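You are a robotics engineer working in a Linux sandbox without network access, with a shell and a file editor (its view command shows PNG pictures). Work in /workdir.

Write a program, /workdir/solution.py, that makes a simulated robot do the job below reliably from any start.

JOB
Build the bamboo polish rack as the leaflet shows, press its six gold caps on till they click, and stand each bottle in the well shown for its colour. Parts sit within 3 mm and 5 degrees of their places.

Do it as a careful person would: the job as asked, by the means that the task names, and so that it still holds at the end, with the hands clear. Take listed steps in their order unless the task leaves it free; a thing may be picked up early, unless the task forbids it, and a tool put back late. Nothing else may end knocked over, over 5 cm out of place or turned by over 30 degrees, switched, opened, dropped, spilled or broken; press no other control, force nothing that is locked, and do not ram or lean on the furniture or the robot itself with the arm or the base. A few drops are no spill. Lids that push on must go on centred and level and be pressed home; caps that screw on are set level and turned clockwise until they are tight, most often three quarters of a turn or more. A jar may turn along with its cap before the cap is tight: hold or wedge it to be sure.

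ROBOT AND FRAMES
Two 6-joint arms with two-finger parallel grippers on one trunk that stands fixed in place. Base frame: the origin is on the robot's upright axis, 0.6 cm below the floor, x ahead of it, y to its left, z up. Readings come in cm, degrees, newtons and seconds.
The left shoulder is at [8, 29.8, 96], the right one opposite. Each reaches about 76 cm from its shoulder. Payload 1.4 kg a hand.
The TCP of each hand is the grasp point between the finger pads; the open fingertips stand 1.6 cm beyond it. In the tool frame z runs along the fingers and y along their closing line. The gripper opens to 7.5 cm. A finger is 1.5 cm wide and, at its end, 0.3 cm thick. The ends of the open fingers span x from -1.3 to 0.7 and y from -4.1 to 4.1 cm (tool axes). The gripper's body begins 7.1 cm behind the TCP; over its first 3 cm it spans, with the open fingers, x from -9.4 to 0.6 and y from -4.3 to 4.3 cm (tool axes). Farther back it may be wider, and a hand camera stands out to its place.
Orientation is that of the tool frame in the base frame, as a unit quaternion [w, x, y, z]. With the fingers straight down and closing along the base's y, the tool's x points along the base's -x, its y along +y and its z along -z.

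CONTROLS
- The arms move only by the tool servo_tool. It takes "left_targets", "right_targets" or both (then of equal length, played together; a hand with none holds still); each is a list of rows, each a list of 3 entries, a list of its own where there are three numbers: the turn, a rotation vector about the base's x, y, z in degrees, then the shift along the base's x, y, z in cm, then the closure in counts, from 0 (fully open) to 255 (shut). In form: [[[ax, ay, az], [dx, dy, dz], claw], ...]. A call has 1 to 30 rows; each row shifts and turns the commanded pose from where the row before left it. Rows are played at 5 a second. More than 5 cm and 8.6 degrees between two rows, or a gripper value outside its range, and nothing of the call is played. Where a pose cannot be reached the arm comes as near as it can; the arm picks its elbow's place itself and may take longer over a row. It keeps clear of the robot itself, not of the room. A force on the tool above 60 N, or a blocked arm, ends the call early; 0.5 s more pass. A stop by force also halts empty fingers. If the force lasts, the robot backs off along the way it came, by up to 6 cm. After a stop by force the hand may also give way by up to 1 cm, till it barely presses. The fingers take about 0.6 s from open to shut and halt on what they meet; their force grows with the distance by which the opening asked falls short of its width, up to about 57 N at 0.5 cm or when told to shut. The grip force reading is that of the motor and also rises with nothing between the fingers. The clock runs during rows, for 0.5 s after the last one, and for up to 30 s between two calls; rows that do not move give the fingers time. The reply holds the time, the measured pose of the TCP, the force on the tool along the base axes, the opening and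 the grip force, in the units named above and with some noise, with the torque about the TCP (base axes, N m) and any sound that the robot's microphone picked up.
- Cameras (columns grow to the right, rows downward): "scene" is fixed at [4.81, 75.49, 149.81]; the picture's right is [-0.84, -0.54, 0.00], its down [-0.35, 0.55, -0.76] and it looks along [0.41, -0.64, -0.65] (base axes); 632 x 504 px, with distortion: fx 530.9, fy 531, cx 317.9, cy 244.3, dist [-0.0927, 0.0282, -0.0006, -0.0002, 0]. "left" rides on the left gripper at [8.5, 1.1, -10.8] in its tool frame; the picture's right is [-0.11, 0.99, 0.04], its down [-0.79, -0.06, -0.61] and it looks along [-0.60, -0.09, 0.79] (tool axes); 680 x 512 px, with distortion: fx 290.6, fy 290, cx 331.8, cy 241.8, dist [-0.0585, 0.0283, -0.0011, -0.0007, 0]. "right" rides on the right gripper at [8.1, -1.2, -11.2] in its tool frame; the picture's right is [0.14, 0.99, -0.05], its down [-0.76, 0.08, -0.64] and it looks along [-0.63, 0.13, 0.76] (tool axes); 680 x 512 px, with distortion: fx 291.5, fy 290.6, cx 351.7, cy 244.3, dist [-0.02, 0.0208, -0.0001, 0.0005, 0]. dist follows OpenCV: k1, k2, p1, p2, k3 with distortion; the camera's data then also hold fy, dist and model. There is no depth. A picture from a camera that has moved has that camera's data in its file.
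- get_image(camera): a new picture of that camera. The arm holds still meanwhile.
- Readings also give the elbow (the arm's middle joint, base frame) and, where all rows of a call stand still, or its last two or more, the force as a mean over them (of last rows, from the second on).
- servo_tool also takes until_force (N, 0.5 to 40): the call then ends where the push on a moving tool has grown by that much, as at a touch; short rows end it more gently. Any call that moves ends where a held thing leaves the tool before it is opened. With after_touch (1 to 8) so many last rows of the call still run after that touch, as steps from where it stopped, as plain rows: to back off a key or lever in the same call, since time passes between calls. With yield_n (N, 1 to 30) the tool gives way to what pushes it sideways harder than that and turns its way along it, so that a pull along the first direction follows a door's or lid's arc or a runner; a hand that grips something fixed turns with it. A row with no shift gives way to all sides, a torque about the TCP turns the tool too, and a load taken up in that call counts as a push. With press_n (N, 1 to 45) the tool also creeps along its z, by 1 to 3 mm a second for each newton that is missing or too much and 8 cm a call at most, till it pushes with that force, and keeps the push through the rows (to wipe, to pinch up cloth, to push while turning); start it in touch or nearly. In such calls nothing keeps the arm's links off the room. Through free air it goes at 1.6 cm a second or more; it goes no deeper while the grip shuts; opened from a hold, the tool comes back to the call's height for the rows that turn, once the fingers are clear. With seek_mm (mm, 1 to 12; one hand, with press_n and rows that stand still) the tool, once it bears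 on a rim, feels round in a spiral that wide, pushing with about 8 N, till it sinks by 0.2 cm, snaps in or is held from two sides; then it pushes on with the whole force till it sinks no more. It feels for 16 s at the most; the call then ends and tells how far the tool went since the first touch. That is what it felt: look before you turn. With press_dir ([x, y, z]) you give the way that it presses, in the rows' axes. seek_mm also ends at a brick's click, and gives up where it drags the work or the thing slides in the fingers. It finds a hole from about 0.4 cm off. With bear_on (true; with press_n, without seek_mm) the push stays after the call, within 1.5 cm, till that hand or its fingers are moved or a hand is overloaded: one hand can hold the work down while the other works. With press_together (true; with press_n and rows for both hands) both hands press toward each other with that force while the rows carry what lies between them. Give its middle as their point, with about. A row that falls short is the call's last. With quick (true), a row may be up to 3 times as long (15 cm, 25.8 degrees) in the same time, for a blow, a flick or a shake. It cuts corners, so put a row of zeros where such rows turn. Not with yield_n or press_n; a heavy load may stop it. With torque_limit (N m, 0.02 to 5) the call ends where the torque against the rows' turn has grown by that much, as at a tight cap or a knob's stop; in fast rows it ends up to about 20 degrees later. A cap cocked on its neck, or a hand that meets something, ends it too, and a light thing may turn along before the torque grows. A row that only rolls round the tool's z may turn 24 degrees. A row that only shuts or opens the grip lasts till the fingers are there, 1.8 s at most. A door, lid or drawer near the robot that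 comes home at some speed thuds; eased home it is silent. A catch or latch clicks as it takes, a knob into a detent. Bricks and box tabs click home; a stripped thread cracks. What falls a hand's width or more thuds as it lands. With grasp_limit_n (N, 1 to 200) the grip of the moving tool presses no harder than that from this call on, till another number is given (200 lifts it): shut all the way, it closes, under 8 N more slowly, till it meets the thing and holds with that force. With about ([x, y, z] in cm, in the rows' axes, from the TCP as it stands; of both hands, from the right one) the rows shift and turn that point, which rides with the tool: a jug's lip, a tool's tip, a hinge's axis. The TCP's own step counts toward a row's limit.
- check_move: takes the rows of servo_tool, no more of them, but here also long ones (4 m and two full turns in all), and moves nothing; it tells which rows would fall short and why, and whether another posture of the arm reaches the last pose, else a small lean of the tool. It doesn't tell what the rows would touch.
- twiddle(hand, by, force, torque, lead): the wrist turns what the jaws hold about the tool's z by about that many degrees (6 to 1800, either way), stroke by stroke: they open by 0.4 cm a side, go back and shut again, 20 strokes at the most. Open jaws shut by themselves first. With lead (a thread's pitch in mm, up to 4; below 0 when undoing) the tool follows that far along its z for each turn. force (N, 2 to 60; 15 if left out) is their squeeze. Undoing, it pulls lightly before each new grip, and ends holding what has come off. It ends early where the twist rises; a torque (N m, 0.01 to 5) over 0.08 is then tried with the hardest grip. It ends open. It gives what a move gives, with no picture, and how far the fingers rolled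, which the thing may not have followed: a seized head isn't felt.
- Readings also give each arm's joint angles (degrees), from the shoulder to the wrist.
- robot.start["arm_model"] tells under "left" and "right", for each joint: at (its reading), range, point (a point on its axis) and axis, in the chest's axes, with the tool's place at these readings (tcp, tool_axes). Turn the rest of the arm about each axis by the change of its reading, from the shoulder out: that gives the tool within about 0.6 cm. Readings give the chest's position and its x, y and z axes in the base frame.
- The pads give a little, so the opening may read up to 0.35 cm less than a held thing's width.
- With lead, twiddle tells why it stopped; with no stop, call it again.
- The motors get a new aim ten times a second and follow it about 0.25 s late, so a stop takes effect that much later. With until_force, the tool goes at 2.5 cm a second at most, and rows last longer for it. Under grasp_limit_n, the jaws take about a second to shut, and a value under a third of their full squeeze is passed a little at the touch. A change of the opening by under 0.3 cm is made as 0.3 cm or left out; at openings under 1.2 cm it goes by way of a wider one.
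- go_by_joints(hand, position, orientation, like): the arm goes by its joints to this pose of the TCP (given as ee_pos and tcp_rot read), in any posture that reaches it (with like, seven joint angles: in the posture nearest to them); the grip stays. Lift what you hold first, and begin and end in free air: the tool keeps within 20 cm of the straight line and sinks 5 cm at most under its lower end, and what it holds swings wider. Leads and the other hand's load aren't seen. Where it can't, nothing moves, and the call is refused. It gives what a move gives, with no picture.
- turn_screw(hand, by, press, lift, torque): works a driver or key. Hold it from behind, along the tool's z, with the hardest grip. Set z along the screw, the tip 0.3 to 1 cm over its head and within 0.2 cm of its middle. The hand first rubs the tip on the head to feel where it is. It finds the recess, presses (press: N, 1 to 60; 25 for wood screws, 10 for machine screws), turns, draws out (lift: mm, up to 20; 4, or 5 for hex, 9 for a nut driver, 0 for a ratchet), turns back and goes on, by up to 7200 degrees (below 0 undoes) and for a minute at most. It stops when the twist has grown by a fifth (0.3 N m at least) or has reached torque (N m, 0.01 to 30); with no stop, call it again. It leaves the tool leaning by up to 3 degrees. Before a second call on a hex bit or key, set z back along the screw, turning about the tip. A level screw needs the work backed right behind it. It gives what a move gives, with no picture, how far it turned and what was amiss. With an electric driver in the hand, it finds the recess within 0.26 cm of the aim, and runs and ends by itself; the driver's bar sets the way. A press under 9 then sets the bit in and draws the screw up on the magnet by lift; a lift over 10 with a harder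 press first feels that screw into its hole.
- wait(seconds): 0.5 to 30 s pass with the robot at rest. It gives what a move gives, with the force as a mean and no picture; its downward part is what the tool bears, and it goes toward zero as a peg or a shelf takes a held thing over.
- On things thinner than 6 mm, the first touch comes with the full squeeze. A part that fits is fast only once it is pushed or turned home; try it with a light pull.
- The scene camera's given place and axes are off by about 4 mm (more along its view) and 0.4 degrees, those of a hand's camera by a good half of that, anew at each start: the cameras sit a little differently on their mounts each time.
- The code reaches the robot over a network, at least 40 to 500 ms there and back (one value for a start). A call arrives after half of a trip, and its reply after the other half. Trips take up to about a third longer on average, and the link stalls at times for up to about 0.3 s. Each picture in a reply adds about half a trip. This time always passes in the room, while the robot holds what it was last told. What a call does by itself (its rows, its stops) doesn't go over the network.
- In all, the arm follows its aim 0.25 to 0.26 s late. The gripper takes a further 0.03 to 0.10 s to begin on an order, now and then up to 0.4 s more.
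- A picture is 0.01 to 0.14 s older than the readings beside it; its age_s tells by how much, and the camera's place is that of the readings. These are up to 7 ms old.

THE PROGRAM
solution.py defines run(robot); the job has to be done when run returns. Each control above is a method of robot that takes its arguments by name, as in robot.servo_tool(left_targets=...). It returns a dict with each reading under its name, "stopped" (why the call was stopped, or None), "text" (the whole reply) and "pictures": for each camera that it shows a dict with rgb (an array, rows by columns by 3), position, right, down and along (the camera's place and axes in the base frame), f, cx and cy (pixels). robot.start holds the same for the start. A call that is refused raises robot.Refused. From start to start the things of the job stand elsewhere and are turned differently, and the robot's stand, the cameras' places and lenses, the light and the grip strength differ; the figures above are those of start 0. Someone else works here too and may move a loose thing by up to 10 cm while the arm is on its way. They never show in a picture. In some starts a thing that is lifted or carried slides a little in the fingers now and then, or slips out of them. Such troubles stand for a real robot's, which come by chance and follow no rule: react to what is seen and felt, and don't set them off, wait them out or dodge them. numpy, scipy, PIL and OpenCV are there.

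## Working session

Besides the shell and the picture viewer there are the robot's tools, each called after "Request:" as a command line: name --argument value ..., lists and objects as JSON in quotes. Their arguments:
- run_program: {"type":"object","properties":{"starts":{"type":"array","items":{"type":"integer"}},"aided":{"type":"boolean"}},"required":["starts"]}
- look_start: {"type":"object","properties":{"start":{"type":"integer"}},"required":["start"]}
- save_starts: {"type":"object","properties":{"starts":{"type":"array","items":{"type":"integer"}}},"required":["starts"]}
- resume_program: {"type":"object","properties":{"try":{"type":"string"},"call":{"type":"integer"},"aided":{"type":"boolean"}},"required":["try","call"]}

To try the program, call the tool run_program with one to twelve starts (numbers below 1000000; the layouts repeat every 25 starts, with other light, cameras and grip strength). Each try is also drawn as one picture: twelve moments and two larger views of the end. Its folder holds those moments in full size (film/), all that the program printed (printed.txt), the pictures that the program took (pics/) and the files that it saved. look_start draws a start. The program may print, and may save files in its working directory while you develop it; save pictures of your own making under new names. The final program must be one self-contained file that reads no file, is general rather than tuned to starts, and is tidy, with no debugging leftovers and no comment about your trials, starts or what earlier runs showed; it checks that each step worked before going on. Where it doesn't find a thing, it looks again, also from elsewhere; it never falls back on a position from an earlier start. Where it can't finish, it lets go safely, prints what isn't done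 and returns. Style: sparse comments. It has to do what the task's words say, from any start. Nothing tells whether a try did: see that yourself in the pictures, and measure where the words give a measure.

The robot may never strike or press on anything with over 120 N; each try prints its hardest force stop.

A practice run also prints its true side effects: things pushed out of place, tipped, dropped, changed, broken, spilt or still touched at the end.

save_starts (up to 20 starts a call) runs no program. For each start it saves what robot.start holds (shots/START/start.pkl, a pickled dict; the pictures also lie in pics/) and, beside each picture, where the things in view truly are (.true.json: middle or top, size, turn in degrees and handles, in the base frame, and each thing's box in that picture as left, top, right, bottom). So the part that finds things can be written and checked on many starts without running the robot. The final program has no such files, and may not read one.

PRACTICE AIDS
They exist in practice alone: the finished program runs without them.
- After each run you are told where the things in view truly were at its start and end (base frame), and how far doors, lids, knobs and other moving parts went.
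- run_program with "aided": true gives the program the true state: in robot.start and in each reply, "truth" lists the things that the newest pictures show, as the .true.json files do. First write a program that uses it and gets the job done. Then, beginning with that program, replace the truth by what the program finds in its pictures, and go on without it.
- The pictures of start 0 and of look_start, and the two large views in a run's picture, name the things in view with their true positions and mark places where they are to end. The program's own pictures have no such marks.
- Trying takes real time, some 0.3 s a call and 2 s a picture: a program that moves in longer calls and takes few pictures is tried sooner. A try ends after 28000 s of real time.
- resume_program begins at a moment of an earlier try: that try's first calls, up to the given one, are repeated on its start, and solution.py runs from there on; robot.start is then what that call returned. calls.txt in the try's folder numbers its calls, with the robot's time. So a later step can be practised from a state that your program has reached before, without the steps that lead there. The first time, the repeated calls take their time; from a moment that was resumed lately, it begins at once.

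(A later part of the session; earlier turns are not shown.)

```bash
cd /workdir && cat parts/f_arm.py parts/i_fit.py
```

```text
# ---------------------------------------------------------------- moving the arms

STIFFNESS = np.array([80, 80, 80, 10, 10, 10.0])
FRICTION = np.array([0.12, 0.24, 0.18, 0.13, 0.11, 0.15])
FULL_OPENING = 7.5
LEAFLET = Shape("leaflet", 360, {}, [], [((-29.5, -5, -1), (10.3, 25, 0))])
WALL = Shape("wall", 360, {}, [], [((0, -20, 0), (100, 0, 80))])


class Trouble(Exception):
    """A step went wrong; the job looks again and has another try."""


def camera_pose(picture):
    u, _, v = np.linalg.svd(np.array([picture["right"], picture["down"], picture["along"]], float).T)
    return pose(u @ v, picture["position"])


def hand_balls(width, bracket):
    """Balls (x, y, z, radius) in the tool frame that outline fingers, body and camera."""
    balls = []
    for z in (1.5, 1.0, 0.3, -0.4, -1.1, -1.9, -2.7, -3.5, -4.4, -5.3, -6.2):
        far, out = np.interp(-z, (-1.6, 1, 5.3, 7.1), (-0.5, -2.3, -7.1, -8.6)), np.interp(-z, (-1.6, 1, 5.3), (0.3, 0.75, 2.4))
        for x, y in itertools.product(np.linspace(far + 0.1, 0.5, 2 + int(-far / 0.9)), (0.1, out - 0.1)):
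            balls += [(x, side * (width / 2 + y), z, 0.1) for side in (-1, 1)]
    body = lattice(np.linspace(-8.4, -0.4, 6), np.linspace(-3.5, 3.5, 5), [-7.3], [1.0])
    motor = lattice([-HAND_OFFSET], [0], (-11, -14, -17), [3.8])
    return np.vstack([balls, body, motor, [(*apply(bracket, (0, 0, -1)), 1.8), (4, 0, -12.5, 1.8)]])


class Arm:
    def __init__(self, robot, world, hand):
        self.robot, self.world, self.hand = robot, world, hand
        self.held = self.hold = self.picked_at = None
        self.clicks = self.shortfalls = 0
        self.lag, self.trend = np.zeros(6), np.zeros(6)
        self.read(robot.start)
        self.aim, self.command = self.q, fk(hand, self.q)
        self.claw = self.counts(self.width)
        self.home = ik(hand, pose(tool_rot(0, 0), mount_of(hand) + (17, 4 * SIGN[hand], 1)))

    @staticmethod
    def counts(width):
        return int(np.clip(255 * (1 - width / FULL_OPENING), 0, 255))

    def read(self, reply):
        self.reply = reply
        self.clicks += any(sound in reply["text"] for sound in ("snap", "click"))
        self.q = ik(self.hand, read_pose(reply, self.hand), measured=True)
        self.width = reply[self.hand + "_grip_width"]

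    def tool(self):
        return self.world.tool(self.hand, self.q)

    def play(self, path, pushes=itertools.repeat(0)):
        """Follows these joint readings, one row each where the step allows it, making up for sag and friction."""
        rows = []
        for q, push in zip(path, pushes):
            self.trend, self.aim = np.clip(self.trend + (q - self.aim) / 0.15, -1, 1), q
            T = fk(self.hand, q + self.lag + FRICTION * self.trend + push)
            turn, step = rotvec(T[:3, :3] @ self.command[:3, :3].T), T[:3, 3] - self.command[:3, 3]
            count = 1 + int(max(np.linalg.norm(turn) / 8.4, np.linalg.norm(step) / 4.8))
            rows += [[(turn / count).tolist(), (step / count).tolist(), self.claw]] * count
            self.command = T
        for first in range(0, len(rows), 30):
            self.send(rows[first:first + 30])

    def send(self, rows):
        try:
            self.read(self.robot.servo_tool(**{self.hand + "_targets": rows}))
            stopped = self.reply["stopped"]
        except self.robot.Refused as refusal:
            stopped = f"refused ({refusal})"
        if stopped:
            self.aim, self.command = self.q, fk(self.hand, self.q)
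            raise Trouble(f"the {self.hand} arm was stopped: {stopped}")

    def overdrive(self):
        """How far the most loaded joint trails its command."""
        asked = ik(self.hand, self.command)
        return np.inf if asked is None else np.abs(asked - self.q).max()

    def short_of_aim(self):
        miss = twist_of(inv(fk(self.hand, self.q)) @ fk(self.hand, self.aim))
        return np.linalg.norm(miss[:3]) > 5 or np.linalg.norm(miss[3:]) > 2

    def glide(self, waypoints, pace=1.0, learn=0.3):
        """Moves through free air along straight lines in joint space, easing in and out."""
        corners = np.array([self.q, *waypoints])
        dense = np.vstack([np.linspace(a, b, 8, endpoint=False) for a, b in zip(corners, corners[1:])] + [corners[-1]])
        poses = [fk(self.hand, q) for q in dense]
        steps = np.array([twist_of(inv(A) @ B) for A, B in zip(poses, poses[1:])])
        effort = np.r_[0, np.cumsum(np.maximum(np.linalg.norm(steps[:, :3], axis=1) / 8, np.linalg.norm(steps[:, 3:], axis=1) / 4))]
        count = int(np.ceil(effort[-1] / pace + 1.4))
        speed = np.minimum(1, np.minimum((np.arange(count) + 1) / 2, (count - np.arange(count)) / 3))
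        marks = np.cumsum(np.r_[speed, 0]) / speed.sum() * effort[-1]
        self.play(np.array([np.interp(marks, effort, column) for column in dense.T]).T)
        if self.short_of_aim():
            self.play([self.aim] * 3)
        if self.short_of_aim():
            note("resync", self.hand, self.aim - self.q)  # dev
            self.lag, self.shortfalls = np.zeros(6), self.shortfalls + 1
            if self.shortfalls > 1 and "out of reach" not in self.reply["text"]:
                self.command = fk(self.hand, self.q)
            raise Trouble(f"the {self.hand} arm fell short")
        self.shortfalls = 0
        self.lag = np.clip(self.lag + learn * np.clip(self.aim - self.q, -0.8, 0.8), -2, 2)

    def joints(self, T):
        q = self.world.joints(self.hand, T, rounds=6)
        if not within_limits(q, -3):
            raise Trouble(f"a pose is out of the {self.hand} arm's reach")
        return q

    def slide(self, T, pace=0.5, learn=0.7):
        """Moves the tool along a straight line."""
        start = self.tool()
        self.glide([self.joints(blend(start, T, share)) for share in (1 / 3, 2 / 3, 1)], pace, learn)

    def lift(self, height, learn=0.3):
        way = [self.world.joints(self.hand, raised(self.tool(), height * share), rounds=6) for share in (1 / 3, 2 / 3, 1)]
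        self.glide(way if all(within_limits(q, -3) for q in way) else [self.lifted(self.q, height)], 0.5, learn)

    def trim(self, tolerance):
        """Takes out what friction has left of the last move's error. A larger one means that the hand touches something."""
        for _ in range(3):
            miss = (fk(self.hand, self.aim) - fk(self.hand, self.q))[:3, 3]
            note("  trim", miss)  # dev
            if not tolerance < np.linalg.norm(miss * (1, 1, 0.7)) < 0.8:
                break
            self.play([self.aim] * 2)
            self.lag = np.clip(self.lag + 0.8 * (self.aim - self.q), -2, 2)

    def push_for(self, q, force, point):
        """How far the soft joints must be overdriven at q to exert a force at a point of the tool frame."""
        here = apply(self.world.tool(self.hand, q), point)
        levers = np.array([apply(self.world.tool(self.hand, q + 0.01 * e), point) - here for e in np.eye(6)]) / RAD
        return levers @ force / STIFFNESS / RAD

    def grip(self, width):
        if self.counts(width) != self.claw:
            self.claw = self.counts(width)
            self.pause()

    def pause(self):
        self.send([[[0, 0, 0], [0, 0, 0], self.claw]])

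    def open_on_the_way(self, width):
        self.claw, self.width = self.counts(width), max(self.width, width)

    def snap(self):
        """A picture taken with the arm at rest."""
        for _ in range(4):
            picture = self.robot.get_image(camera=self.hand)["pictures"][self.hand]
            before, self.q = self.q, ik(self.hand, camera_pose(picture) @ inv(self.world.brackets[self.hand]), measured=True)
            if np.abs(twist_of(inv(fk(self.hand, before)) @ fk(self.hand, self.q))[3:]).max() < 0.08:
                break
            note("resnap", self.q - before)  # dev
        return View(self.hand, picture, self.q, self.width)

    def look(self):
        view = self.snap()
        self.world.age(self.held)
        self.world.track(view)
        saw(self.world, view)  # dev
        return view

    def clearance(self, configurations, width, load=None, ignore=(), extra=(), floor=0.0, tips=0.0):
        """For each configuration, the gap between the arm with its load (shape, pose in the tool) and all else."""
        world = self.world
        balls = hand_balls(width, world.bracket(self.hand))
        if load:
            balls = np.vstack([balls, np.c_[apply(load[1], load[0].skin * world.scale), np.zeros(len(load[0].skin))]])
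        radii = np.r_[balls[:, 3] - tips * (balls[:, 2] > 0.5), 4.0, 4.0, 4.0, 3.5]
        points = []
        for q in configurations:
            _, fore, wrist, _, tool = world.links(self.hand, q)
            points += [apply(tool, balls[:, :3]), apply(fore, np.outer((1, 0.75, 0.5), UP * FOREARM)), apply(wrist, WRIST_MOTOR)]
        points = np.vstack(points)
        radii = np.tile(radii, len(configurations))
        gap = points[:, 2] - radii - floor
        solids = [(thing.shape, world.place_of(thing), world.scale) for thing in world.standing() if thing not in ignore]
        solids += [(shape, T, world.scale) for shape, T in extra] + [(shape, T, 1.0) for shape, T in world.fixtures()]
        for shape, T, scale in solids:
            near = np.linalg.norm(points - apply(T, shape.middle * scale), axis=1) - radii < shape.radius + 3
            if near.any():
                gap[near] = np.minimum(gap[near], shape.distance(apply(inv(T), points[near]) / scale) * scale - radii[near])
        return np.minimum(gap.reshape(len(configurations), -1).min(1), [min(3, body_gap(q) + 1) for q in configurations])

    def lifted(self, q, height):
        """A configuration with the hand about that much higher."""
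        higher = ik(self.hand, raised(fk(self.hand, q), height))
        if higher is None or higher[2] < LOW_LIMIT[2]:
            swing = height / np.linalg.norm((fk(self.hand, q)[:3, 3] - mount_of(self.hand))[:2]) / RAD
            higher = q + swing * np.array([0, -1, 0, 0.5, 0, 0])
        return np.clip(higher, LOW_LIMIT, HIGH_LIMIT)

    def travel(self, goal):
        """Goes to a configuration, passing over whatever stands between."""
        load = self.held and (self.held.shape, self.held.local)
        heights = [self.world.tool(self.hand, q)[2, 3] for q in (self.q, goal)]
        ends = self.clearance([self.q, goal], self.width, load)
        best = None
        for swing, level in itertools.product(("meanwhile", "first", "last"), (0, 11, 15, 19, 23, 27)):
            a, b = (self.lifted(q, level - z) if level > z + 0.5 else q for q, z in zip((self.q, goal), heights))
            corners = [self.q, a, {"meanwhile": a, "first": np.r_[b[0], a[1:]], "last": np.r_[a[0], b[1:]]}[swing], b, goal]
            way = [q for q, before in zip(corners, [None] + corners) if q is not before]
            samples = np.vstack([np.linspace(a, b, 3 + int(np.abs(b - a).max() / 2.5)) for a, b in zip(way, way[1:])])
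            away = np.array([np.abs(samples - end).max(1) for end in (self.q, goal)])
            wanted = np.minimum(2.2, (ends[:, None] - 0.4 + 0.06 * away).min(0))
            spare = (self.clearance(samples, self.width, load) - wanted).min()
            if best is None or spare > best[0] + 0.3 * (swing != "meanwhile"):
                best = spare, way
            if spare >= 0:
                break
        if best[0] < -1.5:
            raise Trouble(f"the {self.hand} arm has no free way")
        self.glide(best[1][1:], 0.85 if self.held else 1.0)

    def park(self):
        if np.abs(self.q - self.home).max() > 3:
            self.travel(self.home)

    def viewpoint(self, target, distance, tilt, swing=0.0, roll=0.0):
        """A free configuration, if there is one, from which the camera sees the target past the fingers."""
        offset = target - mount_of(self.hand)
        for flatter, farther in itertools.product((0, 10, 20, 30), (0, 3, 6, 10, 15)):
            R = tool_rot(np.arctan2(offset[1], offset[0]) / RAD + swing, tilt + flatter, roll)
            eye = target - (distance + farther) * R @ (-np.sin(22 * RAD), 0, np.cos(22 * RAD))
            q = self.world.joints(self.hand, pose(R, eye - R @ self.world.bracket(self.hand)[:3, 3]))
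            if within_limits(q) and self.clearance([q], self.width, floor=2.0)[0] > 2.5:
                return q
        return None

    def look_at(self, target, ways):
        views = []
        for way in ways:
            q = self.viewpoint(target, *way)
            if q is not None:
                self.travel(q)
                views.append(self.look())
        return views


# ---------------------------------------------------------------- fitting parts by feel

class Fitting:
    """Guides the held part about its seat: a turn about the pivot, an offset and a force, all in the seat's axes."""

    def __init__(self, arm, seat, T, pivot, turn, offset):
        self.arm, self.seat, self.seated, self.pivot = arm, seat, inv(seat) @ T, np.array(pivot, float)
        self.state = {"turn": turn, "offset": offset, "force": (0, 0, 0), "at": pivot}
        self.path, self.pushes = [], []

    def target(self, turn, offset):
        return self.seat @ shift(*offset) @ about(rot(turn), self.pivot) @ self.seated @ inv(self.arm.held.local)

    def tool(self):
        return self.target(self.state["turn"], self.state["offset"])

    def then(self, rows, **changes):
        before = np.array(list(self.state.values()), float)
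        self.state.update(changes)
        for turn, offset, force, at in np.linspace(before, np.array(list(self.state.values())), rows + 1)[1:]:
            self.path.append(self.arm.joints(self.target(turn, offset)))
            point = apply(self.arm.held.local @ inv(self.seated), at)
            self.pushes.append(self.arm.push_for(self.path[-1], self.seat[:3, :3] @ force, point))
        return self

    def go(self):
        """Plays the stages so far and gives the part's pose against the seat."""
        path, pushes, self.path, self.pushes = self.path, self.pushes, [], []
        self.arm.play(path, pushes)
        off = inv(self.seat) @ self.arm.tool() @ self.arm.held.local @ inv(self.seated)
        note("  at", rotvec(off[:3, :3]), apply(off, self.pivot) - self.pivot, "F", self.arm.reply[self.arm.hand + "_force"], "asked", *self.state.values())  # dev
        return off


def side_entry(s):
    return np.array([0, 7.5 * s, 0]), (-6, 7, 0), (-0.25, -0.55, (BASE_TOP - SLOT_FLOOR) * s)


def fit_side(fitting, s):
    """The back corner finds the slot's wall, sinks, finds the slot's end, and the rest follows it in."""
    depth = (BASE_TOP - SLOT_FLOOR) * s
    fitting.then(3, offset=(-0.25, -0.55, depth)).then(2, force=(0, 0, -1.5))
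    fitting.then(4, offset=(0.05, -0.55, depth - 0.3), force=(1.5, 0, -1.5))
    off = fitting.then(5, turn=(-6, 0, 0), offset=(0, -0.5, 0.2), force=(0, 0, -0.5)).go()
    if apply(off, fitting.pivot)[2] > depth - 0.35:
        return False
    fitting.then(4, offset=(0, -0.05, 0.15), force=(0, 1.2, 0))
    fitting.then(8, turn=(0, 0, 0), offset=(0, 0, 0), force=(0, 1.0, -1.5), at=(0, 2, 0))
    off = fitting.then(3, force=(0, 0, -6), at=(0, 0, 0)).then(3, force=(0, 0, -1)).go()
    return apply(off, [fitting.pivot, -fitting.pivot])[:, 2].max() < 0.4


def shelf_entry(s):
    return np.zeros(3), (11, 0, 0), (0, -0.25, PEG_HEIGHT * s)


def fit_shelf(fitting, s):
    """Laid askew on the two pegs, the shelf is drawn back till their tips catch in its holes."""
    tip, holes = PEG_HEIGHT * s, [(-SLOT_X * s, 0, 0), (SLOT_X * s, 0, 0)]
    fitting.then(3, offset=(0, -0.25, tip)).then(2, force=(0, 0, -1.5))
    fitting.then(5, offset=(0, 0.1, tip - 0.2), force=(0, 1.6, -1.5))
    off = fitting.then(6, turn=(0, 0, 0), offset=(0, 0, tip - 0.8), force=(0, 0.3, -1.5)).go()
    if apply(off, holes)[:, 2].max() > tip - 0.35:
        return False
    off = fitting.then(5, offset=(0, 0, 0), force=(0, 0, -1)).then(3, force=(0, 0, -6)).then(3, force=(0, 0, -1)).go()
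    return apply(off, holes)[:, 2].max() < 0.4


def cap_entry(s):
    return np.zeros(3), (22, 0, 0), (0, -0.12, (PEG_HEIGHT - SHELF_TOP) * s)


def fit_cap(fitting, s):
    """Laid askew on the peg, the cap is drawn back till the tip catches in its bore."""
    tip = (PEG_HEIGHT - SHELF_TOP) * s
    fitting.then(3, offset=(0, -0.12, tip - 0.1)).then(2, force=(0, 0.4, -1.2))
    fitting.then(5, offset=(0, 0.2, tip - 0.25), force=(0, 1.7, -1.2))
    fitting.then(9, turn=(0, 0, 0), offset=(0, 0.1, tip - 0.5), force=(0, 0.6, -1.5))
    off = fitting.then(3, offset=(0, 0.1, 0.1), force=(0, 0, -4)).then(2, force=(0, 0, -1)).go()
    return off[2, 3] < 0.42 and np.linalg.norm(off[:2, 3] - (0, 0.1)) < 0.45


def bottle_entry(s):
    return np.array([0, -BOTTLE_RADIUS * s, 0]), (14, 0, 0), (0, 0.45, (SHELF_TOP - WELL_FLOOR) * s)


def fit_bottle(fitting, s):
    """The low edge of the leaning bottle dips into the well and is drawn to its wall."""
    rim = (SHELF_TOP - WELL_FLOOR) * s
    fitting.then(3, offset=(0, 0.45, rim - 0.3)).then(2, force=(0, 0, -1))
    fitting.then(5, offset=(0, -0.1, rim - 0.55), force=(0, -1.2, -1))
    fitting.then(6, turn=(0, 0, 0), offset=(0, 0, 0.15), force=(0, -0.2, -1), at=(0, 0, 0))
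    off = fitting.then(3, offset=(0, 0, 0), force=(0, 0, -3)).then(2, force=(0, 0, -1)).go()
    return off[2, 3] < rim - 0.22


FITS = {SIDE: (side_entry, fit_side), SHELF: (shelf_entry, fit_shelf), CAP: (cap_entry, fit_cap), BOTTLE: (bottle_entry, fit_bottle)}


def entry_motion(shape, seat, s):
    pivot, turn, offset = FITS[shape][0](s)
    return seat @ shift(*offset) @ about(rot(turn), pivot) @ inv(seat)
```

```bash
cd /workdir && echo 125; W=170 ./fl 057_start125 150 200 40; echo 130; W=170 ./fl 057_start130 430 520 70
```

```text
125
[150] grip 1.67 1.68 56.8
[158] dragged left [41.21 5.68] -102.63 0.95
[158] base move [41.21 5.68] -102.63 [] [] 0.61
[158] CARRY side 4 [1] left tilt 20 [0. 4.43 5.58] 1.53 0.51 True
[160] before grip 0.95 0.19
[164] grip 1.08 1.16 56.9
[166] TROUBLE a pose is out of the left arm's reach
[172] at [0.06 0.07 0.28] [-0.12 0.09 -0.01] F [-7.4, 1.7, 1.2] 
[182] refound scores [(1.332438799435499)]
[182] refound side 4 [53.85 20.07 4.77] [53.84 20.05 -0.05] 0.06 []
[182] CARRY side 4 [1] left tilt 20 [0. 2.21 3.56] 0.15 0.47 True
[184] before grip 0.96 0.01
[188] grip 1.08 1.15 56.3
[196] at [-6.13 0.24 -0.28] [ 0.08 -0.59 0.11] F [2.6, -2.4, -0.4] 
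[197] at [0.47 0.01 0.02] [0.12 0.15 0.12] F [2.0, -1.3, 0.0] 
[200] seated [ 0.56 -0.25 -0.04 0.03 0.07 0.03] 0.9
[200] CARRY side 20 [-1] left tilt 20 [0. 4.81 6.15] 0.23 0.33 False
130
[431] at [0.09 0.21 0.06] [-0.1 0.09 -0.06] F [3.3, 0.8, 1.5] 
[434] on peg? [ 0.02 0.11 115.2 24.54 7.73 -6.64]
[434] CARRY cap 14 [1, -1] left tilt 12 [0. 0. 1.01] 0.18 0.35 True
[437] before grip 1.0 0.07
[441] grip 1.4 1.5 52.7
[452] at [ 0.17 0.03 -0.5 ] [-0.03 0.25 0.45] F [-0.2, 0.4, 2.2] 
[452] MISFIT cap
[462] at [ 0.21 -0.26 -0.06] [0.01 0.21 0.44] F [-1.1, -0.4, 2.6] 
[462] MISFIT cap
[473] at [ 0.29 -0.03 -0.12] [0.1 0.23 0.48] F [2.1, -0.8, 3.5] 
[473] MISFIT cap
[476] TROUBLE the cap wouldn't go in
[481] at [0.21 0.22 0.14] [-0.12 -0.06 0.03] F [5.2, -3.6, 1.6] 
[490] refound scores [(1.2717879604672055)]
[490] refound cap 14 [47.81 2.03 0.74] [47.84 2.1 0.01] 0.41 []
[496] refound posture [0.88 0. ] 0.77 0 []
[496] on peg? [-0. -0.13 85.21 24.46 5.66 -6.49]
[496] CARRY cap 14 [1, -1] left tilt 12 [0. 0. 1.01] 0.16 0.69 True
[498] before grip 1.0 0.01
[500] grip 1.38 1.5 51.7
[510] at [-0.06 -0.11 -0.17] [-0.05 0.01 0.36] F [0.1, 0.3, 2.5] 
[513] seated [-0.14 -0.02 -0.16 -0.04 0.04 0.34] 0.69
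[520] TEXT ['heard: snap']
```

```bash
cd /workdir && W=230 ./fl 057_start126 360 720 90
```

```text
[365] TEXT ['heard: snap']
[365] press right 0 31 [0.6, 0.3, 31.8] 8.59 True
[367] CARRY bottle 14 [2, 2] right tilt 12 [0. 0. 5.] 1.28 0.4 True
[369] before grip 0.51 0.01
[369] TROUBLE a part isn't where it was
[377] GONE bottle 13 0.27
[377] refound tumbled? 0.9 [(([26.29, 15.3 , 3.04]), 82, (0.8))]
[377] refound scores []
[384] refound tumbled? 0.93 [(([22.87, 19.34, -0.02]), 1, (0.93)), (([22.81, 19.34, -0.02]), 0, (0.94))]
[384] refound scores [(0.9332847690159656)]
[384] refound bottle 13 [22.83 19.34 3.35] [22.82 19.36 -0.02] 0.24 []
[384] GONE bottle 13 0.24
[422] refound tumbled? 0.93 [(([22.84, 19.31, -0. ]), 0, (0.93)), (([46.21, 35.73, 1.41]), 102, (0.97))]
[422] refound scores [(0.9251883718562266)]
[422] refound bottle 14 [22.39 10.34 3.37] [46.26 35.99 1.28] 92.21 []
[425] refound tumbled? 1.03 [(([22.72, 19.39, -0.11]), 2, (1.31)), (([28.35, 15.91, 2.97]), 108, (1.34))]
[425] refound bottle 8 [30.22 14.75 3.37] [28.35 15.91 2.97] 107.87 []
[432] GONE bottle 8 0.19
[432] refound scores [(1.3299926483307387), (0.9565588272463035), (0.8991322296642653)]
[432] refound bottle 8 [31.06 14.24 1.87] [30.18 14.7 -0.02] 1.0 []
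[432] refound bottle 13 [22.8 19.32 3.33] [22.77 19.3 -0.06] 0.86 []
[432] CARRY bottle 14 [2, 2] left tilt 62 [0. 0. 5.] 0.54 0.36 True
[435] GONE bottle 14 0.19
[435] before grip 0.19 0.0
[435] TROUBLE a part isn't where it was
[442] refound tumbled? 0.9 [(([46.63, 36.07, 0.71]), 90, (0.88))]
[442] refound scores []
[447] refound tumbled? 0.9 [(([56.64, 21.94, -0.72]), 72, (0.86))]
[447] refound scores []
[485] refound tumbled? 0.9 [(([46.58, 36.05, 0.75]), 91, (0.87))]
[485] refound scores []
[485] TROUBLE a bottle wasn't found again
[496] refound tumbled? 0.9 [(([54.31, 22.24, 3.25]), 126, (0.8))]
[496] refound scores []
[504] refound tumbled? 0.9 [(([54.24, 22.2 , 3.3 ]), 122, (0.8))]
[504] refound scores []
[542] refound tumbled? 0.9 [(([54.21, 22.39, 3.4 ]), 124, (0.8))]
[542] refound scores []
[542] TROUBLE a bottle wasn't found again
[553] refound tumbled? 0.9 [(([53.99, 22.21, 3.66]), 125, (0.75))]
[553] refound scores []
[561] refound tumbled? 0.9 [(([54. , 22.21, 3.65]), 125, (0.73))]
[561] refound scores []
[599] refound tumbled? 0.9 [(([53.96, 22.25, 3.73]), 127, (0.74))]
[599] refound scores []
[599] TROUBLE a bottle wasn't found again
[610] refound tumbled? 0.9 [(([56.07, 21.64, 0.85]), 91, (0.81))]
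[610] refound scores []
[619] refound tumbled? 0.9 [(([56.1 , 21.65, 0.84]), 91, (0.81))]
[619] refound scores []
[657] refound tumbled? 0.9 [(([56. , 21.73, 1.22]), 93, (0.8))]
[657] refound scores []
[657] TROUBLE a bottle wasn't found again
[668] refound tumbled? 0.9 [(([46.6 , 36.01, 0.83]), 96, (0.82))]
[668] refound scores []
[676] refound tumbled? 0.9 [(([56.09, 21.5 , 0.8 ]), 90, (0.82))]
[676] refound scores []
[714] refound tumbled? 1.17 [(([46.61, 35.98, 0.82]), 94, (0.82)), (([22.41, 10.54, 0.05]), 2, (1.18))]
[714] refound scores [(1.1653490706703868)]
[714] refound bottle 14 [47.17 32.56 1.24] [22.41 10.38 -0. ] 0.54 []
[714] CARRY bottle 14 [2, 2] right tilt 12 [0. 0. 5.] 1.29 0.37 True
[716] before grip 0.51 0.02
```

```bash
cd /workdir && cat o3.py && ls runs/057_start126/ov | sed -n 1,400p | tr '\n' ' ' | cut -c1-1500; python3 o3.py 057_start126 369 375 377
```

```text
import cv2,glob,os,numpy as np
import sys
run=sys.argv[1]; ims=[]
for n in sys.argv[2:]:
    F=sorted(glob.glob(f'runs/{run}/ov/*.jpg')); f=min(F,key=lambda f:abs(int(os.path.basename(f)[:-4])-int(n))); im=cv2.imread(f)[:400,90:590]; cv2.putText(im,os.path.basename(f),(2,14),0,.5,(255,255,255)); ims.append(im)
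cv2.imwrite('v/m.png',np.hstack(ims))
042.jpg 044.jpg 046.jpg 048.jpg 050.jpg 052.jpg 054.jpg 056.jpg 059.jpg 061.jpg 063.jpg 065.jpg 067.jpg 069.jpg 071.jpg 080.jpg 082.jpg 084.jpg 090.jpg 092.jpg 094.jpg 103.jpg 105.jpg 110.jpg 112.jpg 114.jpg 122.jpg 125.jpg 129.jpg 132.jpg 134.jpg 143.jpg 145.jpg 150.jpg 153.jpg 155.jpg 161.jpg 163.jpg 168.jpg 171.jpg 173.jpg 182.jpg 184.jpg 189.jpg 191.jpg 193.jpg 199.jpg 202.jpg 215.jpg 220.jpg 222.jpg 224.jpg 230.jpg 232.jpg 243.jpg 250.jpg 253.jpg 255.jpg 261.jpg 264.jpg 275.jpg 280.jpg 282.jpg 284.jpg 293.jpg 296.jpg 309.jpg 315.jpg 317.jpg 319.jpg 327.jpg 330.jpg 342.jpg 347.jpg 349.jpg 351.jpg 356.jpg 358.jpg 369.jpg 373.jpg 375.jpg 377.jpg 380.jpg 382.jpg 384.jpg 425.jpg 428.jpg 430.jpg 432.jpg 435.jpg 438.jpg 440.jpg 442.jpg 445.jpg 447.jpg 488.jpg 490.jpg 492.jpg 494.jpg 496.jpg 499.jpg 501.jpg 504.jpg 545.jpg 547.jpg 549.jpg 551.jpg 553.jpg 556.jpg 558.jpg 561.jpg 602.jpg 604.jpg 606.jpg 608.jpg 610.jpg 614.jpg 616.jpg 619.jpg 660.jpg 662.jpg 664.jpg 666.jpg 668.jpg 671.jpg 674.jpg 676.jpg 716.jpg 723.jpg 725.jpg 727.jpg 733.jpg 736.jpg 741.jpg 743.jpg 745.jpg 752.jpg 754.jpg 759.jpg 761.jpg 763.jpg 771.jpg 773.jpg 778.jpg 780.jpg 782.jpg 788.jpg 790.jpg 795.jpg 797.jpg 799.jpg 804.jpg 806.jpg 811.jpg 813.jpg 815.jpg 820.jpg 822.jpg 827.jpg 829.jpg 831.jpg 839.jpg 841.jpg 845.jpg 847.jpg 849.jpg 854.jpg 856.jpg 860.jpg 862.jpg 864.jpg 870.jpg 872.jpg 
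```

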